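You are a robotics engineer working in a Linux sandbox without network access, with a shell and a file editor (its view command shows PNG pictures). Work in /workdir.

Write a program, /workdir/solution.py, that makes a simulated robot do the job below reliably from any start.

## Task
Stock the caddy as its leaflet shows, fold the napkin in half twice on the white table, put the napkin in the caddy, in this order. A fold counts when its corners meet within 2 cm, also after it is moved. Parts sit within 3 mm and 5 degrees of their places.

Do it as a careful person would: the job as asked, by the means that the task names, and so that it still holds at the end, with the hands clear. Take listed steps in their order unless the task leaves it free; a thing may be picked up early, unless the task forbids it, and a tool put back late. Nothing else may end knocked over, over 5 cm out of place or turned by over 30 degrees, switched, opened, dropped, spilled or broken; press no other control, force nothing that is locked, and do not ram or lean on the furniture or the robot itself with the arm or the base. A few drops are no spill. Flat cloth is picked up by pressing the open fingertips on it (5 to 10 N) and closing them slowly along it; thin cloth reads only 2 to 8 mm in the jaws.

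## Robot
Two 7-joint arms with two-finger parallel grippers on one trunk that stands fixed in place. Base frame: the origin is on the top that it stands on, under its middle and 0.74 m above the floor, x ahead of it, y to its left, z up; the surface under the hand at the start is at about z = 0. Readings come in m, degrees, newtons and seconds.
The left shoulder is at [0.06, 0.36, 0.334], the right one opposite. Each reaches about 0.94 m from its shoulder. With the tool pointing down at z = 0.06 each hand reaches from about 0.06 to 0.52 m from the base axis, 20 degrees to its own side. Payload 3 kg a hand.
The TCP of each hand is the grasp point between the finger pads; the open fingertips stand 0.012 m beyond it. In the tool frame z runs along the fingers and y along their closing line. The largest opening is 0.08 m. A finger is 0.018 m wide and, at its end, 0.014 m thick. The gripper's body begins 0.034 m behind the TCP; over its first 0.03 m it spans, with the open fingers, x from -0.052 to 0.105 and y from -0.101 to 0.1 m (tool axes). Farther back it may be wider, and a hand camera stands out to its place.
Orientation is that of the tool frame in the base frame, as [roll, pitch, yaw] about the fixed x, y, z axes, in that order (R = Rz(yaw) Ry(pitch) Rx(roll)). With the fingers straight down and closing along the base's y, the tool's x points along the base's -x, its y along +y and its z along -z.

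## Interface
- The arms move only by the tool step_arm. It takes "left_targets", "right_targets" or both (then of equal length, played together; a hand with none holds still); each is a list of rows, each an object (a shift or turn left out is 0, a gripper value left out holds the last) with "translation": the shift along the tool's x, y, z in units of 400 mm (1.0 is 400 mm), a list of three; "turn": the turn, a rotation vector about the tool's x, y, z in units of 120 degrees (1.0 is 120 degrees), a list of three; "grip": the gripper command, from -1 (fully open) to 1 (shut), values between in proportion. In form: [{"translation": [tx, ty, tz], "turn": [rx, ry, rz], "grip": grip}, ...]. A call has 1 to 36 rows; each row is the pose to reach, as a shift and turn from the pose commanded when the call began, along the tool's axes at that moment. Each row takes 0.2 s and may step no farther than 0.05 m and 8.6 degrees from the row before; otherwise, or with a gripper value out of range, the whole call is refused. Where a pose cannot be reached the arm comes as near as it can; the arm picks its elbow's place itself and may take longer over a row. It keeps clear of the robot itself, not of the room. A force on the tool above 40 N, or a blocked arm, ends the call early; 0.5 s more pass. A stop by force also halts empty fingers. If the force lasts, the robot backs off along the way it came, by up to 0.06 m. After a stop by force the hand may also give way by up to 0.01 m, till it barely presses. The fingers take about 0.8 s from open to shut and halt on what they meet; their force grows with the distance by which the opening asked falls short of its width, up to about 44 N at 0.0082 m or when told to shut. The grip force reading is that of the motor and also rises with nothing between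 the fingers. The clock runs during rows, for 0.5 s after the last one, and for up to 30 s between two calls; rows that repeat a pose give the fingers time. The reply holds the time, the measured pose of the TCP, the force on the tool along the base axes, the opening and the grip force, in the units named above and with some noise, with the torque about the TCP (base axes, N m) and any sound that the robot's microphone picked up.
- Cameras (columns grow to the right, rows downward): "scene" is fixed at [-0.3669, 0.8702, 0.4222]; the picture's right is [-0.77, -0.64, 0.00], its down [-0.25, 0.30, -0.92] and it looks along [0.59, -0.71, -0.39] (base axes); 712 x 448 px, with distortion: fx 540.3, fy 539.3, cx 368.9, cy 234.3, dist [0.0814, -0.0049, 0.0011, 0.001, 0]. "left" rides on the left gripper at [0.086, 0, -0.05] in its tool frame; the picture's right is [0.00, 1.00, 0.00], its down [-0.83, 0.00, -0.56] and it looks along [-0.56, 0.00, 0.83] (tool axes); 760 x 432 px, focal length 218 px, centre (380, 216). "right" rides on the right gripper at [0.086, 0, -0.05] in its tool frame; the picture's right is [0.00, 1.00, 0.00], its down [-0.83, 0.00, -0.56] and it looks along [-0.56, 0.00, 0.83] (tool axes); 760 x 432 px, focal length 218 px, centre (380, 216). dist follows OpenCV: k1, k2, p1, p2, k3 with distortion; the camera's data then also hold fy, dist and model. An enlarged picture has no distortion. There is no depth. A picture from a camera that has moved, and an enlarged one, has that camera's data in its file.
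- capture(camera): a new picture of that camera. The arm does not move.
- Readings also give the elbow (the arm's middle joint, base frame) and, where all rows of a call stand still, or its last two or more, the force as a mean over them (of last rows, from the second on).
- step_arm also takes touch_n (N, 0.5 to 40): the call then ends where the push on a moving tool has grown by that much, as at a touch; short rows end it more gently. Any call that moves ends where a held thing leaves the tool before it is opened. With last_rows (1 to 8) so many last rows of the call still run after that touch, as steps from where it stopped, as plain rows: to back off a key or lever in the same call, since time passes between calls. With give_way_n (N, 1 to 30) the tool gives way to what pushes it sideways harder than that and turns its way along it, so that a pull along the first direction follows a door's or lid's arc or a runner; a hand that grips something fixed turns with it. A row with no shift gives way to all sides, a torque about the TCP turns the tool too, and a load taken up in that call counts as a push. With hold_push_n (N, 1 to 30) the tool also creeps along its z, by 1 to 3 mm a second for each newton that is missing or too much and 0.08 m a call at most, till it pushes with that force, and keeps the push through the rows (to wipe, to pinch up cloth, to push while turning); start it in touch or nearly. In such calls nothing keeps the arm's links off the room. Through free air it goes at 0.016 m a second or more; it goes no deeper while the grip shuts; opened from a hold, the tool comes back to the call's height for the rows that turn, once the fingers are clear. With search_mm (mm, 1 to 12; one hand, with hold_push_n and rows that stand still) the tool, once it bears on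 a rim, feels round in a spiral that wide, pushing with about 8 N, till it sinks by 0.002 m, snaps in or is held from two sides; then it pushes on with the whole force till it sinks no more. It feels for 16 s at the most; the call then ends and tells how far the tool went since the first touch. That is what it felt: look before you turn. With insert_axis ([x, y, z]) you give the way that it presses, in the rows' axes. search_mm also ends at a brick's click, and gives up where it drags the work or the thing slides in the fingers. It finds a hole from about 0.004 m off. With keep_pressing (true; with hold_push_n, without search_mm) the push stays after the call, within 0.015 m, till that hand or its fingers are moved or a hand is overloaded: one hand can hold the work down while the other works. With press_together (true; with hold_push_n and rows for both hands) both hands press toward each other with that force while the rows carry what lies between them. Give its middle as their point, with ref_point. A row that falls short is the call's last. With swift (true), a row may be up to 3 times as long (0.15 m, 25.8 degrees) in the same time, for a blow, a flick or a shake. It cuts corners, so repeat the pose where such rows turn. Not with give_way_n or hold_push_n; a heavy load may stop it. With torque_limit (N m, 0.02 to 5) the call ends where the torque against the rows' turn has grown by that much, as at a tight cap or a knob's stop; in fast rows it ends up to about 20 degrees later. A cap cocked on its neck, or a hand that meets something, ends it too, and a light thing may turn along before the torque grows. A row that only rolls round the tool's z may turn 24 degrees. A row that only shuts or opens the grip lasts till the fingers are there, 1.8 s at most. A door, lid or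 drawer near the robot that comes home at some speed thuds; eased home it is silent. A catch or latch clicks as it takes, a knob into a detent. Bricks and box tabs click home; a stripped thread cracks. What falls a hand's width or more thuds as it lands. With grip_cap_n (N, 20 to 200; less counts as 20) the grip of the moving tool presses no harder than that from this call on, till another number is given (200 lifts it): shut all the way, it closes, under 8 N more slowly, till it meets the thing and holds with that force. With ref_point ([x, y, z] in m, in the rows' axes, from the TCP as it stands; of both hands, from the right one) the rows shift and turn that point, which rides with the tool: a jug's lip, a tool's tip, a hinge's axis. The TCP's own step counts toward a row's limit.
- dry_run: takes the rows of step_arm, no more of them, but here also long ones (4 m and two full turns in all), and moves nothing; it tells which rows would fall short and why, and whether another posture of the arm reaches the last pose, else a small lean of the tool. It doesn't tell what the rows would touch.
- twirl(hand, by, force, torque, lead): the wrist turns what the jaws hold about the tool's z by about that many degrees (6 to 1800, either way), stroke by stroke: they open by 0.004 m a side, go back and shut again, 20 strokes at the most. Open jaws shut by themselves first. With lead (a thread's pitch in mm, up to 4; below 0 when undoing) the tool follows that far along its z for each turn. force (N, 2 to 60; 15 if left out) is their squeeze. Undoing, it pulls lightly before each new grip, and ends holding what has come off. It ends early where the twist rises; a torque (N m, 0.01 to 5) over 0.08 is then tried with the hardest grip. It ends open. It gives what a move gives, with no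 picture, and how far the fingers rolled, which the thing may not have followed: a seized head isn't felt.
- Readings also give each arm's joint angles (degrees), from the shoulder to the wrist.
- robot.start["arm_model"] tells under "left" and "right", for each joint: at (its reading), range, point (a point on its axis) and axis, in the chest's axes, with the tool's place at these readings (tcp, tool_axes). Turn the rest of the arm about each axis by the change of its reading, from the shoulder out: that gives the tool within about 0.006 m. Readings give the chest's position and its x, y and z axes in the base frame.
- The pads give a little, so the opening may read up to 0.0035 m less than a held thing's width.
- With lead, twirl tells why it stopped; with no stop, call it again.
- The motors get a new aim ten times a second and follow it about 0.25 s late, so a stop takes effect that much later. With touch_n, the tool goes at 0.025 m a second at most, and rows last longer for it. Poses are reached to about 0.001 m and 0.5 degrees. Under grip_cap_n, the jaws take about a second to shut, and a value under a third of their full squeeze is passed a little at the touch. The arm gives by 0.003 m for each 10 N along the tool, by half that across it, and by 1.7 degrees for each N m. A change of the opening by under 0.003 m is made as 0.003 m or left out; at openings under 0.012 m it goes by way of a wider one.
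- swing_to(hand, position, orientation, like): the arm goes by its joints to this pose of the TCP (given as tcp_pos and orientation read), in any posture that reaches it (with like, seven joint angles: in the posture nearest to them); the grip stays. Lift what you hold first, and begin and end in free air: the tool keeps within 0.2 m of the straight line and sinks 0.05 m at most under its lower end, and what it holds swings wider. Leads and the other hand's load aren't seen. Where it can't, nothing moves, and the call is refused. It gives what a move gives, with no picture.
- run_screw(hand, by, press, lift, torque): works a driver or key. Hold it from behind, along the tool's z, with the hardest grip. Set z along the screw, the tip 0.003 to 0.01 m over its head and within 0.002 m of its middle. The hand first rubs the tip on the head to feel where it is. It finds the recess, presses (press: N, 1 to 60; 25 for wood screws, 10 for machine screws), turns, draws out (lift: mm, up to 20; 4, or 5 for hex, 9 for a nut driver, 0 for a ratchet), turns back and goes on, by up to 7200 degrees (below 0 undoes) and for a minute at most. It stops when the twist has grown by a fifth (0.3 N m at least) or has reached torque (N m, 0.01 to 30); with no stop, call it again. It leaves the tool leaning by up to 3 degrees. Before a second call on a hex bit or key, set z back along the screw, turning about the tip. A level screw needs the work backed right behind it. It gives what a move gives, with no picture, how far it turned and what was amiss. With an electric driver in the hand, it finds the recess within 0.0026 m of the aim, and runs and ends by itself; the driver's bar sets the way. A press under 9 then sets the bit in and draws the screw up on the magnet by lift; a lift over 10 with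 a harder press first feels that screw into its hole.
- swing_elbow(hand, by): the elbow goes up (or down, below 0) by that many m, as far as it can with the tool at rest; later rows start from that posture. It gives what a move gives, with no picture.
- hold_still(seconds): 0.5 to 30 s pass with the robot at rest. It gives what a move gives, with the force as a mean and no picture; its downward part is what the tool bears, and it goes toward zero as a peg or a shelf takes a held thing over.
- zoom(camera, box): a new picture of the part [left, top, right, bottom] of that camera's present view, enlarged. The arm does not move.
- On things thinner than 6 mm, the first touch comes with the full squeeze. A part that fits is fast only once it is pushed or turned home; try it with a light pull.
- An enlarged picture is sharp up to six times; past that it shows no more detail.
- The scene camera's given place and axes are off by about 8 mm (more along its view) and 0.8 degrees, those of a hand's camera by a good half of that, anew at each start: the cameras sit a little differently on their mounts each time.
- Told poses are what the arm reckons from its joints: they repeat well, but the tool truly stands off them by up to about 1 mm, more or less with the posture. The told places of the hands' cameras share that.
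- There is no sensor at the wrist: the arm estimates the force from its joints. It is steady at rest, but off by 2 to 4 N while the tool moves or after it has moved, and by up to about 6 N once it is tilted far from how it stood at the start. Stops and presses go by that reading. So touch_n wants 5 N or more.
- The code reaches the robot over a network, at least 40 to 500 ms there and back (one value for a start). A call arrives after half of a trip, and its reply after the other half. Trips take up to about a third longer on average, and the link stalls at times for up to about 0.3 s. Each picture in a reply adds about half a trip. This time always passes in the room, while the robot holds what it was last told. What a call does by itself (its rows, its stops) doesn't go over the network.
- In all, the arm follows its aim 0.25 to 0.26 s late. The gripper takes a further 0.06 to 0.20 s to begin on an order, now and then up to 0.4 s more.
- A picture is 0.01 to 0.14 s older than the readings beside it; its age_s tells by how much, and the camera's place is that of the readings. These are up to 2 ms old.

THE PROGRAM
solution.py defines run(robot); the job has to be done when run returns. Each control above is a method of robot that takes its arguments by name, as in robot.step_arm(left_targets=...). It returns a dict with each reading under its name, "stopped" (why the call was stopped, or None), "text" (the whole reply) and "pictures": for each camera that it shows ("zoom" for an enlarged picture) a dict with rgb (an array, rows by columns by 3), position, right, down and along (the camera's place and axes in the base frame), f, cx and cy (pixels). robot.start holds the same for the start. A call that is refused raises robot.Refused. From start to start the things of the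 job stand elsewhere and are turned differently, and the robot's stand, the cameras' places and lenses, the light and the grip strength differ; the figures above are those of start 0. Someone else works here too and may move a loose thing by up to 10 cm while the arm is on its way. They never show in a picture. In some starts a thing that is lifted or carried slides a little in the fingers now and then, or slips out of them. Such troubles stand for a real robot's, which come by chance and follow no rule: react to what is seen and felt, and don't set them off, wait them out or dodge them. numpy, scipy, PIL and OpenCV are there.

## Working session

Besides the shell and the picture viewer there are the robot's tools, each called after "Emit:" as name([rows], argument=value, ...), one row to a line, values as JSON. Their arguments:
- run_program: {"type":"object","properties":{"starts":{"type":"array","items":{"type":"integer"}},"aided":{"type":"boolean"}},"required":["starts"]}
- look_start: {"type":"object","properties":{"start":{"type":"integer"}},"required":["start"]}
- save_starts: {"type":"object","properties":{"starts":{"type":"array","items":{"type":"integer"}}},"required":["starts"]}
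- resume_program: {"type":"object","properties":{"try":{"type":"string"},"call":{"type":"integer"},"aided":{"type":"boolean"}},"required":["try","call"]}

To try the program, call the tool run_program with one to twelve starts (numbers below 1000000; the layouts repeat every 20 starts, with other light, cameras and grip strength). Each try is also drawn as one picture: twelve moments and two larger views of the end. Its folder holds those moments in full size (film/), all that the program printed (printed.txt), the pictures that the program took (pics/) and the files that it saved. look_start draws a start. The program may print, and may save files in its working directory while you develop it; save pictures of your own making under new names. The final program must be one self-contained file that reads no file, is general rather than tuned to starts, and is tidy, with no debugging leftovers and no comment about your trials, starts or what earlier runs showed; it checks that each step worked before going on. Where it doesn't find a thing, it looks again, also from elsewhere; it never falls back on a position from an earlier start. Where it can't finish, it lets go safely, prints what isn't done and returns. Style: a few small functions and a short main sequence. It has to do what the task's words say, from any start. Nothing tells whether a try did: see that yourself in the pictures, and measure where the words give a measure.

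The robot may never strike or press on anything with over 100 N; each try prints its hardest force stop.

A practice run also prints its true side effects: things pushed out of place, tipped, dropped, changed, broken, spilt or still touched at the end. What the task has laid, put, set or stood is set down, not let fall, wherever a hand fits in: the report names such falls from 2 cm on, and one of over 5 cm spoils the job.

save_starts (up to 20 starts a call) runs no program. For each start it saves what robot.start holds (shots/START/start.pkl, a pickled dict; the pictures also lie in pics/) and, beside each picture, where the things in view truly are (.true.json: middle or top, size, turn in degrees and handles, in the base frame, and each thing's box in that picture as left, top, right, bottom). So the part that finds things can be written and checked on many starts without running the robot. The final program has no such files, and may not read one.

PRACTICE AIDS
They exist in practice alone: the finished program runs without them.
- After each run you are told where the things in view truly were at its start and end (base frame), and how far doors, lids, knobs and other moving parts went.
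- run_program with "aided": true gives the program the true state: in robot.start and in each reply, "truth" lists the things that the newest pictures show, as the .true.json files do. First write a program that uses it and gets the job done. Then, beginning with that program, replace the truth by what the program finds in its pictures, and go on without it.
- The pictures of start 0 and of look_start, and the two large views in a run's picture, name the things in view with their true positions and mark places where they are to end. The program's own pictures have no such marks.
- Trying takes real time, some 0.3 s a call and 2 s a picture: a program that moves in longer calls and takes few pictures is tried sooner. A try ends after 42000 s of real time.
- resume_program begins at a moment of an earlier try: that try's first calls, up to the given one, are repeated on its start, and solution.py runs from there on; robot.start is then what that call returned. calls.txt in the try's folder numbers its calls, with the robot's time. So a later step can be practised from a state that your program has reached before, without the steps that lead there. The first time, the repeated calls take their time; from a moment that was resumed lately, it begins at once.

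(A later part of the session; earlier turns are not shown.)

```bash
cd /workdir && cat src/50_clothsight.py; sed -n 1,260p src/60_cloth.py
```

```text
# ---------------------------------------------------------------- seeing the napkin

CLOTH, CHECKS, FLAT_CORNER = 0.33, 0.029, 0.25
Edge = namedtuple("Edge", "spot inward merit")


class Napkin:
    """The checked cloth as it lies in a chart. Its outline runs anticlockwise."""

    def __init__(self, chart, within=True, faintest=0.09):
        red, yellow, brightness = np.moveaxis(chart.shades, 2, 0)
        dye = red - 0.6 * np.maximum(yellow, 0)
        table = (dye < 0.15) & (yellow < 0.3) & (brightness > -0.9) & (chart.rgb.max(-1) < 250)
        self.chart, dye = chart, within * (dye - (np.median(dye[table]) if table.any() else 0))
        patches, count = ndimage.label(closed(opened(dye > faintest, 1), 10))
        checks = ndimage.sum_labels(dye > 0.5, patches, np.arange(count + 1))
        if checks[1:].max(initial=0) < 1000:
            raise Trouble("the napkin is not in sight")
        self.mask = ndimage.binary_fill_holes(patches == 1 + checks[1:].argmax())
        self.outline = chart.outline(self.mask)
        self.spots, self.shade = chart.grid[self.mask], chart.logs[self.mask][:, 1]
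        self.area, self.middle = len(self.spots) * chart.step ** 2, self.spots.mean(0)
        self.heaped = self.area < 0.53 * CLOTH ** 2

    def nearest(self, spots):
        return self.outline[length(self.outline - spots[..., None, :]).argmin(-1)]

    def weave(self, spot, bearing):
        """How clearly the checks near a spot run along and across the bearing, as they do along a hem."""
        near = length(self.spots - spot) < 0.045
        spots, shade = self.spots[near][::3], self.shade[near][::3]
        bearings = bearing + np.arange(-9, 10, 3)
        waves = [np.exp(2j * np.pi / CHECKS * spots @ towards(bearings + side).T) for side in (0, 90)]
        return np.abs((shade - shade.mean()) @ waves).min(0).max() / (len(shade) * shade.std())

    @cached_property
    def tips(self):
        """The outline's sharp points. The merit is high at the cloth's own corners, where they lie flat."""
        around = towards(np.arange(0, 360, 5)) * np.array([0.02, 0.028, 0.036])[:, None, None]
        covered = self.chart.read(self.mask, self.outline[:, None, None] + around)
        angles = 360 * covered.mean((1, 2))
        tips = []
        for index in np.argsort(angles)[:np.sum(angles < 150)]:
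            spot, inward = self.outline[index], heading(around[covered[index]].sum(0))
            if all(length(spot - tip.spot) > 0.03 for tip in tips):
                tips.append(Edge(spot, inward, self.weave(spot, inward + 45) - abs(angles[index] - 88) / 150))
        return tips

    @cached_property
    def edges(self):
        """Spots all along the outline. The merit is high at hems and low at folds."""
        chords = np.roll(self.outline, -30, 0) - np.roll(self.outline, 30, 0)
        return [Edge(spot, heading(chord) + 90, self.weave(spot, heading(chord)))
                for spot, chord in zip(self.outline[::8], chords[::8])]

    def sides(self):
        """Both ends of each straight stretch of the outline, the longest first."""
        ends = cv2.approxPolyDP(np.float32(self.outline), 0.025, True)[:, 0].astype(float)
        return sorted(zip(ends, np.roll(ends, -1, 0)), key=lambda side: -length(side[1] - side[0]))

    def bears(self, grasp):
        """Whether both fingertips would stand on cloth."""
        pads = np.array(list(product((-0.007, 0.007), (-0.029, -0.02, 0.02, 0.029))))
        return self.chart.read(self.mask, grasp.spot + pads @ towards(grasp.yaw + np.array([0, 90]))).all()

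    def frame(self, bearing):
        """The corners where four lines along its edges meet, anticlockwise from the near right one."""
        middle, size, angle = cv2.minAreaRect(np.float32(self.outline))
        shares = (self.outline - middle) @ towards(np.array([angle, angle + 90])).T / size
        sectors = angle + heading(shares.T)
        lines = []
        for outward in wrapped(angle, bearing, 90) + np.array([180, 270, 0, 90]):
            aside = np.abs(wrapped(sectors - outward))
            edge = np.float32(1000 * self.outline[aside < max(40, np.sort(aside)[10])])
            way, through = cv2.fitLine(edge, cv2.DIST_HUBER, 0, 0, 0).reshape(2, 2) / 1000
            lines.append(np.cross(at(through, 1), at(way, 0)))
        corners = np.cross(lines, np.roll(lines, -1, 0))
        return corners[:, :2] / corners[:, 2:]


# ---------------------------------------------------------------- handling the napkin

# The part of the table that both hands reach, the heading along which they draw the cloth side by side,
# and the bounds that they keep to while they work on it.
BENCH, AHEAD = np.array([0.38, -0.135]), 40
BOUNDS = np.float32([(0.12, -0.2), (0.3, -0.4), (0.78, -0.4), (0.78, -0.06), (0.54, -0.045), (0.54, 0.165),
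                     (0.12, 0.165)])
BENCH_AXES = towards(np.array([AHEAD, AHEAD + 90]))
ASIDE = {"left": Pose(0.33, 0.14, 0.25, -45), "right": Pose(0.5, -0.5, 0.24, 0)}
OVERVIEW = Pose(0.51, -0.21, 0.29, 0, 30)
TURNTABLE, STRIP_MIDDLE, STRIP_BEARING = np.array([0.36, -0.175]), np.array([0.42, -0.165]), 135
ANCHOR, LAUNCH, LAUNCH_BEARING = np.array([0.18, -0.04]), np.array([0.385, -0.01]), 80
# The right hand's way over the rim and into the tray's far corner, from the tray's middle and in the caddy's axes.
TOW = [Pose(0.03, 0.24, 0.03, 82, 10, 8), Pose(0.024, 0.17, 0.05, 82, 10), Pose(0.014, 0.04, 0.05, 76, 15),
       Pose(-0.004, -0.062, 0.04, 60, 20), Pose(-0.054, -0.076, 0.028, 50, 20, 5)]
SKIM, PLEAT, HANG, TAB = 0.019, 0.049, 0.145, 0.043
# The ranges of the sides, and how far the outline may stray from them, after each fold and in the tray.
STRIP, SQUARE = ((0.155, 0.176), (0.31, 0.35), 0.016), ((0.152, 0.18), (0.152, 0.18), 0.018)
STOWED = (0.135, 0.19), (0.135, 0.19), 0.04
PATIENCE = 1500
OPEN_HAND = hand_points(WIDEST)


def bench(ahead, left):
    return BENCH + (ahead, left) @ BENCH_AXES


def see_napkin(arms):
    arms.swing("right", OVERVIEW)
    return Napkin(Chart(look(arms, BENCH, 0.28, 0), BENCH, 0.3, 0.002))


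def see_tray(arms, caddy):
    """The napkin in or near the tray. The row of holes is left out of the picture, since the sauce is red too."""
    arms.move("right", Pose(*caddy.spot((0.06, 0.02)), 0.25, 0, 30))
    middle = caddy.spot(TRAY_MIDDLE)
    chart = Chart(look(arms, middle, 0.2, TRAY_FLOOR), middle, 0.2, TRAY_FLOOR + 0.004, 0.002)
    return Napkin(chart, caddy.beyond(chart.grid, np.array([0.16, 0.34]), (0.172, 0)) > 0, 0.18)


def eased(arms, hand, grasp):
    """Near its own shoulder an arm cannot press lightly, so the wrist is tipped away from it as far as needed."""
    outward = grasp.spot - arms.links[hand].shoulder
    tilt = 280 * max(0.445 - length(outward), 0) / np.cos(np.radians(grasp.yaw - heading(outward)))
    return grasp._replace(tilt=tilt)


def clear_of_left(arms, grasp):
    """Whether the right hand and forearm would keep off the left hand."""
    left, forearm = arms.pose("left"), np.linspace(arms.links["right"].shoulder, grasp.spot)
    hands = [pose.place + pose.turn.apply(OPEN_HAND) for pose in (left, grasp)]
    return (cdist(*hands).min() > 0.06 and length(forearm - left.spot).min() > 0.115
            and length(grasp.spot - left.spot) > 0.205)


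def workable(arms, hand, grasp):
    """Whether the hand has room for a pinch, at a spot where none has just failed."""
    links, alone = arms.links[hand], arms.gap("left") > 0.03
    spots = (grasp.place + grasp.turn.apply(OPEN_HAND))[:, :2]
    return (-14 < grasp.tilt < 37 and length(grasp.spot - links.shoulder) < 0.76
            and abs(wrapped(grasp.yaw - links.middle_yaw(grasp.spot))) < (155 if alone else 120)
            and all(length(grasp.spot - spot) > 0.05 for spot in arms.failed_spots[-4:])
            and all(cv2.pointPolygonTest(BOUNDS, spot, False) > 0 for spot in spots)
            and (alone or clear_of_left(arms, grasp)))


def first_workable(arms, hand, napkin, grasps):
    grasps = (eased(arms, hand, grasp) for grasp in grasps if napkin.bears(grasp))
    return next((grasp for grasp in grasps if workable(arms, hand, grasp)), None)


def check_hold(arms, hands):
    if not all(0.0011 < arms.gap(hand) < 0.02 for hand in hands):
        raise Trouble("the napkin is not between the fingers")


def shut(arms, hands, rise, thickest):
    """Eases off the table and shuts the jaws. Where the cloth halts them early, they bite again."""
    gap = max(map(arms.gap, hands))
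    arms.grip(hands, [gap, gap, gap / 2, 0], rises=rise)
    for wider in (0.004, 0.004, 0.008):
        loose = [hand for hand in hands if arms.now[hand + "_grasp_force"] < 13 or arms.gap(hand) > thickest]
        if loose:
            print('   reshut',[(h,arms.gap(h),arms.now[h+'_grasp_force']) for h in loose]) #DEBUG
            arms.grip(loose, [max(map(arms.gap, loose)) + wider])
            arms.grip(loose, [0])
    print('   pinch',*[(h,vu(arms.pose(h).spot),round(arms.pose(h).yaw),round(arms.pose(h).tilt),arms.gap(h),round(arms.now[h+'_grasp_force'])) for h in hands],round(arms.now['time_s'])) #DEBUG
    check_hold(arms, hands)


def straddle(step, gap):
    """The lean that puts the right fingertip so much lower than the left one."""
    return np.degrees(step / (gap + 0.014))


def stroke(arms, hands, widths, pinning=(0.0, 0.0), step=0.0):
    """Works the jaws through the widths with the fingertips pressed on the cloth. The pinning finger stays put."""
    gaps = np.r_[[widths[0]] * 4, np.linspace(*widths, int(np.ptp(widths) / 0.0036) + 2)]
    shifts, leans = np.outer(gaps[0] - gaps, pinning) / 2, straddle(step, gaps) - straddle(step, gaps[0])
    down = arms.pose([*hands][-1]).turn.inv().apply(-UP).tolist()
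    stopped = arms.grip(hands, gaps, shifts, 0.0, leans, hold_push_n=8, insert_axis=down)["stopped"]
    if stopped and "left the tool" not in stopped:
        raise Trouble(f"a pinch ended early: {stopped}")
    return stopped


def skimming(grasp):
    """The pose in which the fingertips pass just over cloth that lies at the grasp's height."""
    return grasp.shifted(up=SKIM + abs(grasp.tilt) / 10000)


def gather(arms, grasps, wide, thickest=0.006, **options):
    """Pushes up a pleat and takes hold of it."""
    arms.travel({hand: [skimming(grasp)] for hand, grasp in grasps.items()})
    for _ in range(3):
        stopped = stroke(arms, grasps, (wide, 0.013), **options)
        wide = max(map(arms.gap, grasps))
        if wide < 0.022:
            break
    shut(arms, grasps, 0.0015 if stopped else 0.004, thickest)


def hover(arms, grasps, gap):
    if None in grasps.values():
        raise Trouble("the napkin cannot be handled where it lies")
    for hand, grasp in grasps.items():
        arms.swing(hand, grasp.height(0.13))
    arms.travel({hand: [grasp.height(0.045)] for hand, grasp in grasps.items()}, gap=gap)


def pinch(arms, grasps):
    arms.failed_spots += [grasp.spot for grasp in grasps.values() if grasp]
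    hover(arms, grasps, PLEAT)
    gather(arms, grasps, PLEAT)
    arms.failed_spots.clear()


def trail(arms, ends, bearing, steps, **options):
    """Moves the cloth along the bearing by steps that are given as distances behind and above the ends."""
    arms.travel({hand: [end.shifted(-back * towards(bearing), up) for back, up in steps]
                 for hand, end in ends.items()}, **options)
    check_hold(arms, ends)


def lay_halves(arms, ends, bearing, hang=HANG):
    """Lays down cloth that hangs in two halves. A calm, shallow landing keeps their hems from tucking under."""
    trail(arms, ends, bearing, [(hang + 0.09, hang + 0.03)], speed=0.14, ease=3)
    landing = [(hang + 0.08, hang + 0.01), (hang - 0.03, hang - 0.03), (0.02, 0.012), (0, 0)]
    trail(arms, ends, bearing, landing, speed=0.11, ease=3)
    cz(arms,'landed') #DEBUG
    lay_over(arms, SIDE, bearing, 0.05)


def span(arms):
    return length(arms.pose("left").place - arms.pose("right").place)


def abreast(arms, middle, z, bearing, apart):
    """Where both hands get when they move as one, to face the bearing on either side of a spot."""
    turn = wrapped(bearing + 90 - heading(arms.pose("left").spot - arms.pose("right").spot))
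    return {hand: Pose(*(middle + side * apart / 2 * towards(bearing + 90)), z, arms.pose(hand).yaw + turn)
            for hand, side in SIDE.items()}


def lift(arms, middle, z, bearing, apart):
    """Raises both hands. They keep their distance while they turn to face the bearing."""
    left, right = map(arms.pose, SIDE)
    facing = wrapped(heading(left.spot - right.spot) - 90, bearing)
    halfway = abreast(arms, (left.spot + right.spot) / 4 + middle / 2, z / 2 + 0.04, (facing + bearing) / 2, apart)
    arms.travel({hand: [arms.pose(hand).shifted(up=0.06), halfway[hand], pose]
                 for hand, pose in abreast(arms, middle, z, bearing, apart).items()}, speed=0.16, ease=3)
    check_hold(arms, SIDE)


def lay_taut(arms, z, releasing, shaking=True):
    """Pulls the cloth taut between the hands, swings its lower edge out and draws it towards the robot."""
    aloft = bench(0.085, -0.01), 0.35, AHEAD
    lift(arms, *aloft, np.clip(0.225, span(arms) - 0.015, span(arms)))
    arms.travel({hand: [pose] for hand, pose in abreast(arms, *aloft, 0.44).items()}, speed=0.02, touch_n=7)
    print('   taut %.3f'%span(arms),[round(float(arms.now[h+'_ft_force'][:2]@BENCH_AXES[1])) for h in SIDE]) #DEBUG
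    apart = span(arms) - 0.007
    if shaking:
        arms.travel({hand: [pose] + [pose.shifted(up=0.06), pose.shifted(up=-0.06)] * 4 + [pose] * 5
                     for hand, pose in abreast(arms, *aloft, apart - 0.008).items()}, speed=0.7, swift=True)
    slant = np.interp(apart, (0.305, 0.335), (0, 1))
    bearing, hang = AHEAD + 18 * slant, 0.265 - 0.05 * slant
    end = bench(0.11 * slant - 0.115, -0.167 - 0.075 * slant) + apart / 2 * towards(bearing + 90)
    landing = [(hang, hang + 0.04), (hang - 0.04, hang - 0.025), (0.02, 0.012), (0, 0)]
    trail(arms, abreast(arms, end, max(z, 0.022 + 0.03 * slant), bearing, apart), bearing + 180, landing, speed=0.18)
    lay_over(arms, releasing, bearing + 180, 0.035)
    let_go(arms, releasing)


def lay_over(arms, hands, bearing, sweep):
    """The jaws open, and the rear finger tips the standing pleat over ahead."""
    shifts = np.outer([0.005, 0.015, 0.025, (0.015 + sweep) / 2, sweep], towards(bearing))
    arms.grip(hands, [0.02, 0.04, 0.04, 0.04, 0.04], shifts, [0, 0, 0.002, 0.008, 0.02])


def let_go(arms, hands):
    """Sets down what the hands hold and raises them."""
    holding = [hand for hand in hands if arms.gap(hand) < 0.03]
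    astray = {hand: arms.pose(hand) for hand in holding if max(arms.pose(hand)[1:3]) > 0.08}
    with suppress(Trouble):
        arms.travel({hand: [pose._replace(y=min(pose.y, 0.05), z=0.06)] for hand, pose in astray.items()}, speed=0.12)
    if holding:
        arms.grip(holding, [0.04], rises=0.004)
    low = {hand: arms.pose(hand) for hand in hands if arms.pose(hand).z < 0.12}
    outward = np.clip(max([0, *((BENCH - pose.spot) @ BENCH_AXES[0] - 0.05 for pose in low.values())]), 0, 0.08)
    arms.travel({hand: [pose.height(0.05)] for hand, pose in low.items() if pose.z < 0.04})
    with suppress(Trouble):
        arms.travel({hand: [pose.shifted(up=0.04), pose.shifted(outward * BENCH_AXES[0]).height(0.15)]
                     for hand, pose in low.items()}, gap=WIDEST)


def stand_back(arms):
    """Frees both hands and takes the left one out of the picture."""
    let_go(arms, SIDE)
    way = ASIDE["left"].spot - arms.pose("left").spot
    with suppress(Trouble):
        if span(arms) < 0.2:
            arms.move("left", arms.pose("left").shifted(0.45 * way, 0.03))
    if length(arms.pose("left").place - ASIDE["left"].place) > 0.01:
        arms.swing("left", ASIDE["left"])


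def edge_grasps(hand, edges, score, turns=(0, 180)):
    """Pinches that close along the outline, the best first."""
    return [Pose(*(edge.spot + 0.015 * towards(edge.inward)), 0,
                 (edge.inward if hand == "left" else wrapped(edge.inward, 60, 180)) + turn)
            for edge in sorted(edges, key=score, reverse=True) for turn in turns]


def draw_out(arms, heaped):
    """Trails the cloth over the table from the left hand. A heap first hangs, so that its lowest corner comes last."""
    yaw = AHEAD - 90
    route = [arms.pose("left").height(0.07)]
    if heaped:
        far = Pose(*bench(0.01, -0.165), 0.475, yaw).leaning(AHEAD + 90, 25)
        arms.move("left", route.pop().height(0.13), far.shifted(0.015 * BENCH_AXES[1]))
        arms.move("left", far, speed=0.01)
    route += [Pose(*bench(0.115, 0.22), 0.09, yaw), Pose(*bench(0.135, 0.27), 0.08, yaw - 20)]
    arms.move("left", *route, speed=0.14)
    check_hold(arms, ["left"])


def corner_grasps(hand, napkin, tip):
    """Pinches along the hems next to a corner. They keep off a curled one, which a finger would crease for good."""
    least = 0.028 if tip.merit > FLAT_CORNER else 0.065
    return edge_grasps(hand, [edge for edge in napkin.edges if 0 < length(edge.spot - tip.spot) - least < 0.037],
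                       lambda edge: edge.merit - 4 * length(edge.spot - tip.spot))


def hem_grasps(hand, napkin, end, bearing):
    """Pinches across a hem near one end, and likewise farther off a curled corner."""
    flat = any(tip.merit > FLAT_CORNER and length(tip.spot - end) < 0.02 for tip in napkin.tips)
    insets = np.arange(0.016 if flat else 0.046, 0.066, 0.004)
    return [Pose(*(spot + 0.034 * towards(bearing + 90)), 0, bearing - 180)
```

```bash
cd /workdir && sed -n 260,499p src/60_cloth.py; cat src/90_main.py; cat exp/e27.py
```

```text
    return [Pose(*(spot + 0.034 * towards(bearing + 90)), 0, bearing - 180)
            for spot in napkin.nearest(end - SIDE[hand] * np.outer(insets, towards(bearing)))]


def first_hold(arms, napkin):
    """A corner for the left hand, the leftmost one if the cloth lies open, or else an outlying piece of hem."""
    pull = BENCH_AXES[1] * (0 if napkin.heaped else 3)
    tips = sorted((tip for tip in napkin.tips if tip.merit > 0.2), key=lambda tip: -tip.merit - tip.spot @ pull)
    across = [Pose(*(tip.spot + depth * towards(tip.inward)), 0, tip.inward + turn)
              for tip, depth, turn in product(tips, (0.04, 0.052), (0, 180)) if napkin.area < 0.3 * CLOTH ** 2]
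    beside = [grasp for tip in tips for grasp in corner_grasps("left", napkin, tip)]
    hems = edge_grasps("left", napkin.edges, lambda edge: edge.merit + 2 * length(edge.spot - napkin.middle))
    return first_workable(arms, "left", napkin, across + beside + hems)


def second_hold(arms, napkin):
    """A piece of hem by a corner next to the held one. Near the opposite corner, the halves would hang together."""
    held = arms.pose("left").spot
    farthest = min(length(napkin.outline - held).max() - 0.07, CLOTH)
    corners = [tip.spot for tip in napkin.tips if tip.merit > 0.3 and 0.22 < length(tip.spot - held) < farthest]

    def score(edge):
        away = length(edge.spot - held)
        by_corner = any(length(edge.spot - corner) < 0.06 for corner in corners)
        return edge.merit + 0.3 * by_corner - 5 * max(away - farthest, 0.24 - away, 0)

    edges = [edge for edge in napkin.edges if length(edge.spot - held) > 0.215]
    return first_workable(arms, "right", napkin, edge_grasps("right", edges, score, [0]))


def take_second_hold(arms):
    """The right hand tries another hem if it gets nothing or more than one ply."""
    grasp = second_hold(arms, see_napkin(arms))
    with suppress(Trouble):
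        pinch(arms, {"right": grasp})
        if arms.gap("right") < 0.0025:
            return
        arms.failed_spots.append(grasp.spot)
    let_go(arms, ["right"])
    pinch(arms, {"right": second_hold(arms, see_napkin(arms))})


def next_corner(arms, napkin):
    """A pinch at the corner where the hem from the left hand's corner ends, if that lies bare."""
    held, grasps = arms.pose("left").spot, []
    for tip in sorted(napkin.tips, key=lambda tip: -heading(tip.spot - held)):
        if tip.merit > 0.05 and 0.2 < length(tip.spot - held) < 0.325 and heading(tip.spot - held) > -35:
            if tip.merit < FLAT_CORNER:
                grasps += hem_grasps("right", napkin, tip.spot, heading(held - tip.spot))
            grasps += corner_grasps("right", napkin, tip)
    return first_workable(arms, "right", napkin, grasps)


def shake_out(arms, napkin):
    """The left hand keeps a corner. Laid out with any piece of hem, the cloth bares the next corner for the right."""
    arms.swing("right", ASIDE["right"])
    pinch(arms, {"left": first_hold(arms, napkin)})
    draw_out(arms, napkin.heaped)
    arms.failed_spots.append(arms.pose("left").spot)
    take_second_hold(arms)
    lay_taut(arms, 0.05, ["right"])
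    arms.move("left", Pose(*ANCHOR, 0.05, -10), speed=0.1)
    pinch(arms, {"right": next_corner(arms, see_napkin(arms))})
    lay_taut(arms, 0.022, SIDE)


def slide(arms, start, end, turn):
    """The left hand presses on the napkin at one spot and slides it to another, turning it on the way."""
    grasp = Pose(*start, 0, -60 - turn / 2)
    arms.swing("right", ASIDE["right"])
    hover(arms, {"left": grasp}, 0.07)
    arms.move("left", skimming(grasp))
    arms.grip(["left"], [0.07] * 5, hold_push_n=8)
    pivot = Pose(*TURNTABLE, arms.pose("left").z, grasp.yaw)
    turned = pivot._replace(yaw=grasp.yaw + turn)
    arms.move("left", pivot, turned, turned.shifted(end - TURNTABLE), speed=0.05, hold_push_n=8)
    print('   slid',vu(start),vu(end),round(turn)) #DEBUG


def hem_holds(arms, napkin):
    """A pinch for each hand near the ends of a long hem that faces away from the robot, or None."""
    for right, left in napkin.sides():
        bearing, long = heading(left - right), length(left - right)
        if napkin.heaped or not 0.24 < long < 0.36 or abs(wrapped(bearing - AHEAD - 80)) > 40:
            continue
        merit = np.mean([napkin.weave(spot, bearing) for spot in napkin.nearest(np.linspace(right, left, 7)[1:-1])])
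        grasps = {hand: first_workable(arms, hand, napkin, hem_grasps(hand, napkin, end, bearing))
                  for hand, end in (("right", right), ("left", left))}
        print('   hem',vu(right),vu(left),int(1000*long),round(bearing-130),'%.2f'%merit,[bool(g) for g in grasps.values()]) #DEBUG
        if merit > 0.25 and all(grasps.values()) and length(grasps["left"].spot - grasps["right"].spot) > 0.205:
            return grasps
    return None


def shape(napkin, ahead, across, stray, bearing=AHEAD):
    """The napkin's corners, if it lies as a rectangle with its sides in those ranges, else None."""
    corners = napkin.frame(bearing)
    sides, (least, most) = length(np.roll(corners, -1, 0) - corners), np.transpose([ahead, across] * 2)
    strays = [*length(napkin.nearest(corners) - corners),
              *(abs(cv2.pointPolygonTest(np.float32(corners), spot, True)) for spot in napkin.outline)]
    if (sides>least-0.05).all(): print('   shape',np.round(1000*sides).astype(int).tolist(),np.round(1000*np.array(strays[:4])).astype(int).tolist(),round(1000*max(strays[4:])),'dg',round(1000*float(np.diff(length(corners[:2]-corners[2:]))[0]))) #DEBUG
    return corners if np.all((least < sides) & (sides < most)) and max(strays) < stray else None


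def lying(arms, *shaped):
    """Stands back and gives the napkin's corners, provided that it has that shape."""
    stand_back(arms)
    corners = shape(see_napkin(arms), *shaped)
    if corners is None:
        raise Trouble("the napkin does not lie straight")
    return corners


def skew(corners):
    """Above zero, the cloth is sheared the way that adds to the creep of the inner plies in the second fold."""
    return length(corners[1] - corners[3]) - length(corners[0] - corners[2])


def spread(arms):
    """Shakes the napkin out, then smooths it by its far hem till it lies square. Gives its corners."""
    smoothed = 0
    for _ in range(12):
        stand_back(arms)
        napkin = see_napkin(arms)
        corners = shape(napkin, (0.278, 0.335), (0.316, 0.342), 0.008 + 0.002 * smoothed)
        if smoothed >= 2 and corners is not None and skew(corners) < 0.004 * smoothed - 0.005:
            return corners
        grasps = hem_holds(arms, napkin) if smoothed < 5 else None
        if not grasps and (arms.now["time_s"] > PATIENCE or not first_hold(arms, napkin)):
            break
        with suppress(Trouble):
            if grasps:
                pinch(arms, grasps)
                lay_taut(arms, 0.022, SIDE, shaking=False)
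            else:
                smoothed = 0
                shake_out(arms, napkin)
            smoothed += 1
    raise Trouble("the napkin would not lie open")


def crosswise(corners):
    return heading(corners[2:].sum(0) - corners[:2].sum(0))


def fold_first(arms, corners):
    """Lifted by the middles of two opposite hems, the napkin hangs in halves and is laid down so."""
    grasps = {}
    for hand, near, far in (("right", *corners[:2]), ("left", *corners[:1:-1])):
        along, left = towards(heading(far - near) + np.array([0, 90]))
        grasp = Pose(*(far - CLOTH / 2 * along - SIDE[hand] * 0.014 * left), 0, heading(-left))
        grasps[hand] = eased(arms, hand, grasp)
    pinch(arms, grasps)
    apart = span(arms) + 0.003
    lift(arms, bench(0.03, -0.025), HANG + 0.05, AHEAD, apart)
    shot(arms,'hang1') #DEBUG
    lay_halves(arms, abreast(arms, bench(-0.072, -0.022), 0.022, AHEAD, apart), AHEAD + 180)


def brush(arms, starts, way):
    """The fingertips pass close over the cloth, which pushes curls and rucks out over its edge."""
    arms.travel({hand: [arms.pose(hand).shifted(up=0.03), skimming(start).shifted(up=0.04), skimming(start)]
                 for hand, start in starts.items()}, gap=0.014)
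    arms.travel({hand: [skimming(start).shifted(way)] for hand, start in starts.items()}, speed=0.08)
    cz(arms,'brushed') #DEBUG


def turn_end_over(arms, runs, bearing):
    """Takes the held end through an arc, each hand by its run, and leans the hands so that the hem falls ahead."""
    arc = towards(np.arange(30, 181, 25)) * (-0.5, 1) + (0.5, 0)
    arms.travel({hand: [arms.pose(hand)._replace(z=0.025 + 0.005 * share + 0.1 * rise, lean=0).shifted(share * run)
                        .leaning(bearing, 16 * min(1, 1.2 * share)) for share, rise in arc]
                 for hand, run in runs.items()}, speed=0.12)
    check_hold(arms, SIDE)
    cz(arms,'down') #DEBUG
    arms.grip(SIDE, [0.04])
    arms.travel({hand: [arms.pose(hand).shifted(0.06 * towards(bearing), 0.006)] for hand in SIDE}, speed=0.1)
    cz(arms,'swept') #DEBUG


def fold_second(arms, corners):
    """Both hands take the right end by its corners, turn it over, set it down low and brush it flat."""
    bearing = crosswise(corners)
    left, along = towards(bearing), towards(heading(corners[1] - corners[0]))
    near = Pose(*(corners[0] + 0.022 * along + (TAB - 0.0285) * left), 0, bearing - 90, 0, 2)
    grasps = {"right": near, "left": near.shifted(0.125 * along)._replace(tilt=33)}
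    runs = {"right": corners[3] - corners[0], "left": corners[2] - corners[1]}
    for hand in grasps:
        arms.swing(hand, grasps[hand].shifted(0.035 * SIDE[hand] * along, 0.115))
    arms.travel({hand: [grasp.height(0.045)] for hand, grasp in grasps.items()}, gap=0.057)
    gather(arms, grasps, 0.057, pinning=left)
    cz(arms,'pinched') #DEBUG
    turn_end_over(arms, {hand: run + (0.002 - 2 * TAB) * left + 0.004 * along for hand, run in runs.items()}, bearing)
    ends = {hand: grasps[hand].shifted(run) for hand, run in runs.items()}
    for _ in range(2):
        brush(arms, {hand: end.shifted(-0.115 * left, -0.0005) for hand, end in ends.items()}, 0.135 * left)
    arms.travel({hand: [end.height(0.06), end.shifted(-0.1 * left).height(0.15)] for hand, end in ends.items()},
                gap=WIDEST)


def take_closed_corner(arms):
    """All plies are joined where the creases meet, so they follow a pull there without shifting on each other."""
    for depth in (0.031, 0.038, 0.034, 0.042):
        corners = lying(arms, *SQUARE)
        tip = corners[corners[:, 1].argmin()]
        inward = heading(corners.mean(0) - tip)
        grasps = {"right": eased(arms, "right", Pose(*(tip + depth * towards(inward)), 0, inward))}
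        hover(arms, grasps, 0.052)
        with suppress(Trouble):
            return gather(arms, grasps, 0.052, 0.014)
    raise Trouble("the folded napkin could not be picked up")


def stow(arms, caddy):
    """Draws the folded napkin low over the caddy's rim into the tray."""
    take_closed_corner(arms)
    shot(arms,'pinch3'); report(arms,'pinch') #DEBUG
    route = [Pose(*caddy.spot(TRAY_MIDDLE + pose.spot), pose.z, caddy.angle + pose.yaw, *pose[4:]) for pose in TOW]
    arms.move("right", arms.pose("right").height(0.025), *route[:2], speed=0.07)
    check_hold(arms, ["right"])
    report(arms,'gate') #DEBUG
    arms.move("right", *route[2:], speed=0.07)
    report(arms,'in') #DEBUG
    arms.grip(["right"], [0.02, 0.04], rises=[0.001, 0.003])
    arms.move("right", arms.pose("right").shifted(up=0.05), Pose(*caddy.spot(), 0.2, 30, 20, 5))


def fetch(arms, caddy):
    """The right hand brings the napkin to the bench from in or near the caddy."""
    napkin, standing = see_tray(arms, caddy), {part: caddy.seat(part) for part in PARTS}
    depths = ndimage.distance_transform_edt(napkin.mask)[napkin.mask]
    for spot, yaw in product(napkin.spots[np.argsort(-depths)[::25]], (0, -25)):
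        grasp = eased(arms, "right", Pose(*spot, TRAY_FLOOR * (caddy.beyond(spot) < 0), yaw))
        if grasp.tilt < 36 and clearance(grasp.shifted(up=0.014), OPEN_HAND, caddy, standing) > 0.003:
            break
    else:
        raise Trouble("the napkin cannot be handled where it lies")
    arms.move("right", grasp.height(0.25), grasp.height(0.05), gap=PLEAT)
    gather(arms, {"right": grasp}, PLEAT)
    arms.move("right", grasp.height(0.33), Pose(*BENCH, 0.3, 0), Pose(*bench(0, 0.03), 0.05, 0), speed=0.14)


# ---------------------------------------------------------------- the job

def fold_napkin(arms):
    """Leaves the napkin folded twice, with the corner where its creases meet turned towards the caddy."""
    fold_first(arms, spread(arms))
    corners = lying(arms, *STRIP)
    slide(arms, corners.mean(0), STRIP_MIDDLE, wrapped(STRIP_BEARING - crosswise(corners)))
    fold_second(arms, lying(arms, *STRIP))
    corners = lying(arms, *SQUARE)
    slide(arms, corners.mean(0), LAUNCH, wrapped(LAUNCH_BEARING - heading(corners.mean(0) - corners[0])))
    stand_back(arms)


def check_tray(arms, caddy):
    corners = shape(see_tray(arms, caddy), *STOWED, caddy.angle)
    if corners is None or caddy.beyond(corners, TRAY_SIZE, TRAY_MIDDLE).max() > 0.015:
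        raise Trouble("the napkin does not lie neatly in the tray")


def withdraw(arms):
    """Frees the hands. By the caddy, the right one rises straight and clear of the bottles before it opens wide."""
    right = arms.pose("right")
    if right.y < -0.3 and arms.gap("left") > 0.03:
        arms.grip(["right"], [max(arms.gap("right"), 0.04)])
        arms.move("right", right.height(max(right.z, 0.22)))
    stand_back(arms)


def bring_back(arms, caddy):
    """Gets the napkin onto the bench again. If it does not show there, it is looked for by the caddy."""
    withdraw(arms)
    with suppress(Trouble):
        if see_napkin(arms).outline[:, 1].min() > -0.38:
            return
    fetch(arms, caddy)


def serve_napkin(arms, caddy):
    for tries_left in range(9, -1, -1):
        try:
            fold_napkin(arms)
            caddy = survey(arms, PARTS, [], caddy)[0]
            stow(arms, caddy)
            return check_tray(arms, caddy)
        except Trouble:
            if not tries_left or arms.now["time_s"] > PATIENCE:
                raise
        with suppress(Trouble):
            bring_back(arms, caddy)


def run(robot):
    arms, undone = Arms(robot), "the caddy is not fully stocked, and the napkin is neither folded nor put in"
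    try:
        arms.swing("left", ASIDE["left"])
        caddy = stock_caddy(arms)
        undone = "the napkin does not lie folded twice in the caddy"
        arms.move("right", arms.pose("right").height(0.22), gap=WIDEST)
        serve_napkin(arms, caddy)
        print("Done: the caddy is stocked and the folded napkin lies in it.")
    except Trouble as trouble:
        with suppress(Trouble):
            withdraw(arms)
        print(f"Not done: {undone}, because {trouble}.")
def main(a):
    global CAP
    CAP=1100
    _run(a.robot)
def tag(name,before,after=None):
    f=globals()[name]
    def g(a,*x,**k):
        old=KIND[0]; KIND[0]=before or old
        try: r=f(a,*x,**k)
        except Trouble: KIND[0]='retry' if before!='survey' else old; raise
        KIND[0]=after or old
        if name=='stock_caddy': print('MOUNT',a.mount.round(5).tolist(),a.now['time_s'])
        if name=='check_tray': print('TIME',a.now['time_s'])
        return r
    globals()[name]=g
tag('stock_caddy','survey','spread'); tag('spread','spread','spread'); tag('fold_first',None,'fold1'); tag('fold_second',None,'fold2'); tag('survey','survey'); tag('stow','fold3','tray'); tag('check_tray','tray'); tag('bring_back','fetch')
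_see=see_napkin
def see_napkin(a):
    n=_see(a); print("   A%.2f"%(n.area/CLOTH**2),a.now['time_s'])
    if KIND[0]!='spread': report(a,KIND[0])
    return n
_tray=see_tray
def see_tray(a,c):
    n=_tray(a,c); report(a,'TRAY'); return n
```

```bash
cd /workdir && cat u9.py u8.py u10.py an.py && time python3 u9.py 109 2>&1 | tail -70
```

```text
from an import *
import builtins
def why(arms,hand,napkin,grasps):
    out=[]
    for g in grasps:
        if not napkin.bears(g): out.append('b'); continue
        g=eased(arms,hand,g); links=arms.links[hand]; alone=arms.gap('left')>0.03
        spots=(g.place+g.turn.apply(OPEN_HAND))[:,:2]
        r=''
        if not -14<g.tilt<37: r+='T'
        if length(g.spot-links.shoulder)>=0.76: r+='R'
        if abs(wrapped(g.yaw-links.middle_yaw(g.spot)))>=(155 if alone else 120): r+='Y'
        m=min(cv2.pointPolygonTest(BOUNDS,s,True) for s in spots)
        if m<=0: r+='B%.0f'%(-1000*m)
        if not alone and not clear_of_left(arms,g): r+='L%.0f'%(1000*length(g.spot-arms.pose('left').spot))
        out.append(r or 'ok')
    return ' '.join(out)
if __name__=='__main__':
  ims=[]
  for run in sys.argv[1].split(','):
    for s,j,k,pf,now,c in states(run):
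        a=Fake(now)
        if k not in('spread','fetch') or a.gap('left')<0.03: continue
        try: n=napk(s,pf)
        except Trouble: continue
        if n.area<0.6*CLOTH**2: continue
        p=builtins.print; builtins.print=lambda *a,**k:0; g=hem_holds(a,n); builtins.print=p
        if g: continue
        print(s,j,'A%.2f'%(n.area/CLOTH**2)); ims.append(pic(n,c,f'{s}/{j}',[],True,size=320))
        for right,left in n.sides():
            bearing,long=heading(left-right),length(left-right)
            if long<0.2 or abs(wrapped(bearing-AHEAD-80))>60: continue
            merit=np.mean([n.weave(sp,bearing) for sp in n.nearest(np.linspace(right,left,7)[1:-1])])
            print('   ',vu(right),vu(left),'len %.0f b %.0f m %.2f'%(1000*long,bearing-120,merit),'| R',why(a,'right',n,hem_grasps('right',n,right,bearing)),'| L',why(a,'left',n,hem_grasps('left',n,left,bearing)))
  save(ims[:36],6)
from an import *
# spread stories: run start...
run=sys.argv[1]; S=states(run); ims=[]; N=10
for spec in sys.argv[2:]:
    st,*r=map(int,spec.split(':')); lo,hi=(r+[0,99][len(r):]); d=f'runs/{run}_start{st}'
    M=[m for m in pickle.load(open(d+'/meta.pkl','rb')) if m[1]!='survey']; P=pinches(d)
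    for s,j,k,pf,now,c in S:
        if s!=st or not lo<=j<hi or k=='hang1': continue
        ch=Chart(View(loadpic(pf),np.array(MOUNTS.get(s,[0]*6),float)),BENCH+(0,0.02),0.3,0.002,0.002)
        im=np.ascontiguousarray(ch.rgb.astype(np.uint8)); nx=M[j+1][0] if j+1<len(M) else 1e9
        for i,h,g,gap in P:
            if M[j][0]<=i<nx: a=towards(g.yaw+90)*0.03; cv2.line(im,px(ch,g.spot-a),px(ch,g.spot+a),(0,200,0) if h=='right' else (0,120,255),4)
        if c is not None:
            for i,q in enumerate(c): cv2.circle(im,px(ch,q),3,(0,0,255),-1); cv2.putText(im,str(i),px(ch,q),0,0.55,(0,0,255),2)
        cv2.putText(im,f"{s}/{j} {k[:5]} {now['time_s']:.0f}",(3,292),0,0.65,(0,90,0),2); ims.append(cv2.resize(im,(200,200),interpolation=cv2.INTER_AREA))
    while len(ims)%N: ims.append(ims[0]*0+255)
save(ims,N)
from an import *
# table of shake-outs
for run in sys.argv[1].split(','):
  S=states(run)
  for st in sorted({s[0] for s in S}):
    if st==87: continue
    d=f'runs/{run}_start{st}'
    M=[m for m in pickle.load(open(d+'/meta.pkl','rb')) if m[1]!='survey']; P=pinches(d); line=[]
    for s,j,k,pf,now,c in S:
        if s!=st or c is None: continue
        if k not in('spread','hang1'): continue
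        if k=='hang1': line.append('FOLD@%.0f\n      '%now['time_s']); continue
        nx=M[j+1][0] if j+1<len(M) else 1e9
        ps=[(h,g) for i,h,g,gap in P if M[j][0]<=i<nx]; a=Fake(now)
        def near(g): D=length(c[:,:2]-g.spot); return f'{D.argmin()}:{1000*D.min():.0f}'
        hs={h for h,g in ps}
        if a.gap('left')>0.03:
            if hs=={'left','right'}: line.append('H')
            elif hs=={'left'}:
                try: A=napk(s,pf).area/CLOTH**2
                except Trouble: A=0
                line.append('| L(%.2f %s)'%(A,near(ps[0][1])))
        elif length(a.pose('left').spot-ANCHOR)<0.01: line.append('N(%s)'%(near(ps[0][1]) if ps else '--'))
        else: line.append('r(%s)'%(near(ps[0][1]) if ps else '--'))
    print(st,' '.join(line))
from sq import *
import sys,os
class Fake(Arms):
    def __init__(s,now):
        s.now=now; s.links=LK; s.failed_spots=[]; s.mount=np.zeros(6)
def states(run):
    """all cloth looks: (start, index, napkin, readings, true corners)"""
    f=f'view/states_{run}.pkl'
    if not os.path.exists(f):
        out=[]
        for d in sorted(glob.glob(f'runs/{run}_*')):
            if not os.path.exists(d+'/meta.pkl'): continue
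            L=pickle.load(open(d+'/log.pkl','rb')); M=pickle.load(open(d+'/meta.pkl','rb')); s=int(d.split('start')[1])
            for j,(m,(k,p,pf,tr)) in enumerate([x for x in zip(M,metas(d)) if x[1][0]!='survey']):
                t=[t for t in tr or [] if t['name']=='napkin']
                now={a:b for a,b in L[m[0]-1][2].items() if a!='truth'}
                out.append((s,j,k,pf,now,np.array(t[0]['own_corners']) if t else None))
        pickle.dump(out,open(f,'wb'))
    return pickle.load(open(f,'rb'))
def napk(s,pf): return Napkin(Chart(View(loadpic(pf),np.array(MOUNTS.get(s,[0]*6),float)),BENCH,0.3,0.002))
def pic(n,c,label,gs=(),tips=False,size=240,crop=None):
    im=np.ascontiguousarray(n.chart.rgb.astype(np.uint8))
    for g in gs: drawg(im,n.chart,g,(0,200,0))
    if tips:
        for t in n.tips: cv2.putText(im,'%.2f'%t.merit,px(n.chart,t.spot+0.02*towards(t.inward+180)),0,0.45,(0,0,0),1)
    if c is not None:
        for i,q in enumerate(c): cv2.circle(im,px(n.chart,q),3,(0,0,255),-1); cv2.putText(im,str(i),px(n.chart,q),0,0.55,(0,0,255),2)
    cv2.putText(im,label,(3,im.shape[0]-8),0,0.6,(0,90,0),2)
    return cv2.resize(im,(size,size),interpolation=cv2.INTER_AREA)
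def save(ims,n=8):
    ims=list(ims)
    while len(ims)%n: ims.append(ims[0]*0+255)
    cv2.imwrite('view/m.jpg',np.vstack([np.hstack(ims[i:i+n]) for i in range(0,len(ims),n)])[...,::-1])
if __name__=='__main__':
    ims=[]
    for s,j,k,pf,now,c in states(sys.argv[1]):
        a=Fake(now)
        if a.gap('left')<0.01 and length(a.pose('left').spot-ANCHOR)<0.01:
            n=napk(s,pf); ims.append(pic(n,c,f'{s}/{j}',[next_corner(a,n)],True))
    print(len(ims)); lo=int(sys.argv[2]); save(ims[lo:lo+56])
80 4 A0.83
    [152, -92] [157, 148] len 240 b 9 m 0.40 | R B24 B28 B28 B26 B28 B24 | L ok ok ok ok ok ok ok ok ok ok ok ok ok
81 21 A0.76
    [157, -61] [124, 138] len 202 b 20 m 0.39 | R B27 B29 B29 B25 B20 B18 | L ok ok ok ok ok ok ok ok ok ok ok ok ok
81 24 A0.67
    [149, -176] [111, 50] len 229 b 19 m 0.38 | R ok ok ok ok ok ok | L ok B2 B8 B10 B13 B16
85 13 A0.69
    [117, -195] [98, 53] len 249 b 14 m 0.37 | R ok ok ok ok ok ok ok ok ok ok ok ok ok | L ok ok ok ok ok ok
85 29 A0.88
    [156, -209] [146, 85] len 295 b 12 m 0.39 | R ok ok ok ok ok ok ok ok ok ok ok ok ok | L B3 B6 B7 B11 B13 B23
87 12 A0.69
87 28 A0.63
    [31, -140] [130, 135] len 292 b -10 m 0.41 | R T T T T TB89 T T T T T T T T | L ok ok ok ok ok ok
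real	0m10.219s
user	0m15.343s
sys	0m0.359s
```

```bash
cd /workdir && cat exp/dev.py exp/cl.py | head -150; ls runs | tail -30
```

```text
import time, pickle
from itertools import combinations
np.set_printoptions(precision=4, suppress=True, linewidth=200)
LOG=[]
_call=Arms.call
STD=('time_s','left_','right_','chest','left j','right j')
def _dbg(self,name,**kw):
    if self.now['time_s']>CAP: raise RuntimeError('cap')
    r=_call(self,name,**kw)
    LOG.append((name,kw,{k:v for k,v in self.now.items() if k not in('pictures','arm_model')}))
    if name in('step_arm','hold_still','swing_to','swing_elbow') and VERB:
        hs=[h for h in SIDE if h+'_targets' in kw or kw.get('hand')==h] or SIDE
        extra=' | '.join(l for l in r['text'].split('\n') if not l.startswith(STD))
        opt={k:v for k,v in kw.items() if 'targets' not in k and k not in('position','orientation','like','hand','insert_axis')}
        print(f"#{len(LOG)} t={r['time_s']}",*[f"{h[0]} {self.pose(h).place} {np.round(self.pose(h)[3:]).astype(int)} F{r[h+'_ft_force']} g{self.gap(h)}/{r[h+'_grasp_force']}" for h in hs],opt or '',extra[:170])
    return r
Arms.call=_dbg
VERB=False
Trouble.__init__=lambda s,m:(print('TROUBLE',m),Exception.__init__(s,m))[1]
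CAP=200
def dump():
    pickle.dump(LOG,open('log.pkl','wb'))
def truth(arms,name):
    return [t for t in arms.now.get('truth',[]) if t['name']==name]
_run=globals().get("run")
def run(robot):
    t=time.time()
    try: main(Arms(robot))
    except Exception as e:
        import traceback; print('EXC',repr(e),[(f.name,f.lineno) for f in traceback.extract_tb(e.__traceback__)])
    finally:
        dump(); print('real',time.time()-t, time.strftime('%H:%M:%S')); print('.\n'*3+' '*2500)
KEYS= [(0.5487, -0.1106, 0.3148), (0.5551, -0.0698, 0.2702), (0.5526, -0.0891, 0.3403), (0.5119, -0.0772, 0.2455), (0.6273, -0.0347, 0.3399), (0.5533, -0.0859, 0.2898), (0.4854, -0.0008, 0.3099), (0.5508, -0.1007, 0.2924), (0.5492, -0.1087, 0.2578), (0.5919, -0.1164, 0.2392), (0.5491, -0.1075, 0.2732), (0.5564, -0.0925, 0.2858), (0.4851, -0.0014, 0.3195), (0.5563, -0.06, 0.2754), (0.567, -0.0413, 0.3465), (0.4853, -0.0061, 0.2427), (0.523, -0.022, 0.3162), (0.5816, -0.1031, 0.344), (0.5497, -0.1054, 0.3307), (0.55, -0.1029, 0.328)]
def which(a):
    d=np.linalg.norm(np.array(KEYS)-a.pose('left').place,axis=1)
    return int(d.argmin()) if d.min()<0.002 else None
META=[]
def note(a,kind,part=None):
    META.append((len(LOG),kind,part,a.now.get('truth'))); pickle.dump(META,open('meta.pkl','wb'))

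def P(*v): return np.array(v,float)
def nap(a):
    t=truth(a,'napkin')
    if t:
        c=np.array(t[0]['own_corners'])
        print('   napkin',t[0]['own_corners'],t[0]['lies_open'],t[0]['top_z'])
        return c

def P(*v): return np.array(v,float)
def vu(p): return np.round(1000*(np.array(p)[...,:2]-BENCH)@BENCH_AXES.T).astype(int).tolist()
def nap(a,tag=''):
    t=truth(a,'napkin')
    if t:
        c=np.array(t[0]['own_corners'])
        print('   T',tag,vu(c),'z',np.round(c[:,2]*1000).astype(int),'open',t[0]['lies_open'],'top',t[0]['top_z'])
        return c
def gaps(c,tag=''):
    if c is not None: print('   GAPS',tag,{f'{i}{j}':int(1000*length(c[i]-c[j])) for i,j in combinations(range(4),2) if length(c[i]-c[j])<0.12})
_look=look
KIND=['survey']
def look(a,*x):
    v=_look(a,*x); note(a,KIND[0])
    if KIND[0]!='survey': nap(a,KIND[0])
    return v
def shot(a,tag,cam='right',box=None):
    a.call('zoom',camera=cam,box=box) if box else a.call('capture',camera=cam)
    note(a,tag); return nap(a,tag)
def corners(a):
    t=truth(a,'napkin'); return np.array(t[0]['own_corners']) if t else None
def draglay(a,h,d,drop,run,z1=0.02):
    p=a.pose(h)
    return [p.height(drop+0.03).shifted(-0.02*d),p.height(drop+0.03).shifted((run-drop-0.05)*d),p.height(drop-0.02).shifted((run-drop+0.02)*d),p.height(0.035).shifted((run-0.025)*d),p.height(z1).shifted(run*d)]
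def begin(a):
    s=which(a); a.mount=np.array(MOUNTS[s]); a.swing('left',ASIDE['left']); return s

def cz(a,tag):
    t=truth(a,'napkin')
    if t: c=np.array(t[0]['own_corners']); print('  ',tag,str(vu(c)).replace(', ',','),np.round(1000*c[:,2]).astype(int),t[0]['top_z'])
def report(a,tag):
    cz(a,tag); gaps(corners(a),tag)
104_start61
104_start62
104_start63
105_start62
106_start62
107_start62
108_start66
108_start67
108_start68
108_start69
108_start70
108_start71
108_start72
108_start73
108_start74
108_start75
108_start76
108_start77
109_start78
109_start79
109_start80
109_start81
109_start82
109_start83
109_start84
109_start85
109_start86
109_start87
109_start88
109_start89
```

```bash
cd /workdir && cat slips.py lg2.py; python3 slips.py 109; python3 slips.py 108; python3 slips.py 103; python3 slips.py 094
```

```text
from an import *
for d in sorted(sum([glob.glob(f'runs/{r}_*') for r in sys.argv[1:]],[])):
    if not os.path.exists(d+'/log.pkl'): continue
    L=pickle.load(open(d+'/log.pkl','rb')); n0=0
    for i,(n,kw,now) in enumerate(L[:-2]):
        r=kw.get('right_targets',[])
        if len(r)==1 and r[0].get('grip')==1 and now['right_finger_gap']>0.012 and 'hold_push_n' not in kw and now['right_tcp_pos'][1]<-0.38:
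            n0+=1; g=now['right_finger_gap']; gs=[]
            for j in range(i+1,min(i+5,len(L))):
                if any(x.get('grip',1)<1 for x in L[j][1].get('right_targets',[])) or 'touch_n' in L[j][1]: break
                gs.append(L[j][2]['right_finger_gap'])
                if abs(gs[-1]-g)>0.00035:
                    nw=L[j][2]; print(d[5:],j+1,'g',g,gs,'from',np.round(1000*np.array(now['right_tcp_pos'])),'at',np.round(1000*np.array(nw['right_tcp_pos'])),'dt %.1f'%(nw['time_s']-now['time_s']),len(L[j][1].get('right_targets',[])),(nw['stopped'] or '')[:18],[l for l in nw['text'].split('\n') if 'sound' in l or 'hear' in l]); break
    print(d[5:],n0,end='; ')
from an import *
d=f'runs/{sys.argv[1]}_start{sys.argv[2]}'; L=pickle.load(open(d+'/log.pkl','rb'))
lo,hi=int(sys.argv[3]),int(sys.argv[4]); name=sys.argv[5] if len(sys.argv)>5 else None
STD=('time_s','left_','right_','chest','left j','right j')
for i,(n,kw,now) in enumerate(L):
    if (lo<=i+1<=hi) or (lo==0 and now['stopped'] and 'by as much' not in now['stopped']):
        p=Fake(now).pose('right'); t=[t for t in now.get('truth') or [] if name and name in t['name']]
        print(i+1,n[:6],now['time_s'],np.round(1000*p.place,1),np.round(p[3:]).astype(int),'F',now['right_ft_force'],'T',now['right_torque'],now['right_finger_gap'],now['right_grasp_force'],len(kw.get('right_targets',[])),(now['stopped'] or '')[15:16].join(['',''])+(now['stopped'] or '')[11:18]+(now['stopped'] or '')[31:70],[(x['centre'],x['tilt']) for x in t])
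109_start78 61 g 0.017 [0.0] from [ 402. -591.  112.] at [ 463. -555.  160.] dt 2.1 9 stopped in row 8 ( []
109_start78 3; 109_start79 8; 109_start80 8; 109_start81 8; 109_start82 8; 109_start83 8; 109_start84 8; 109_start85 8; 109_start86 8; 109_start87 8; 109_start88 8; 109_start89 22 g 0.0347 [0.0269] from [ 402. -446.   52.] at [ 476. -432.  100.] dt 2.3 8  []
109_start89 1; 108_start66 8; 108_start67 8; 108_start68 8; 108_start69 8; 108_start70 8; 108_start71 8; 108_start72 79 g 0.0445 [0.0048] from [ 328. -559.   54.] at [ 350. -566.   91.] dt 1.7 13 stopped in row 4 ( []
108_start72 9; 108_start73 8; 108_start74 8; 108_start75 8; 108_start76 8; 108_start77 8; 103_start54 8; 103_start55 24 g 0.0348 [0.024] from [ 403. -448.   52.] at [ 449. -439.   87.] dt 1.6 8 stopped in row 7 ( []
103_start55 9; 103_start56 8; 103_start57 8; 103_start58 9; 103_start59 58 g 0.0169 [0.0157] from [ 402. -592.  112.] at [ 476. -548.  146.] dt 2.7 9  []
103_start59 8; 103_start60 8; 103_start61 48 g 0.0347 [0.0] from [ 401. -446.   52.] at [ 432. -442.   92.] dt 1.8 8 stopped in row 6 ( []
103_start61 122 g 0.0445 [0.0205] from [ 327. -559.   54.] at [ 404. -584.  103.] dt 2.1 14 stopped in row 9 ( []
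103_start61 10; 103_start62 129 g 0.0326 [0.0] from [ 253. -520.   22.] at [ 333. -509.   56.] dt 2.3 20 stopped in row 9 ( []
103_start62 8; 103_start63 25 g 0.0346 [0.0338] from [ 403. -447.   52.] at [ 477. -432.   87.] dt 3.0 8  []
103_start63 1; 103_start64 8; 103_start65 8; 094_start42 8; 094_start43 98 g 0.0328 [0.0] from [ 254. -446.   22.] at [ 463. -434.  176.] dt 2.3 9 stopped in row 9 ( ['heard: thud']
094_start43 6; 094_start44 8; 094_start45 8; 094_start46 36 g 0.0347 [0.0] from [ 402. -518.   52.] at [ 417. -513.  126.] dt 1.4 6 stopped in row 4 ( []
094_start46 9; 094_start47 8; 094_start48 8; 094_start49 53 g 0.0168 [0.0] from [ 403. -593.  113.] at [ 430. -575.  178.] dt 1.5 5 stopped in row 4 ( []
094_start49 9; 094_start50 2; 094_start51 8; 094_start52 2; 094_start53 8; 
```

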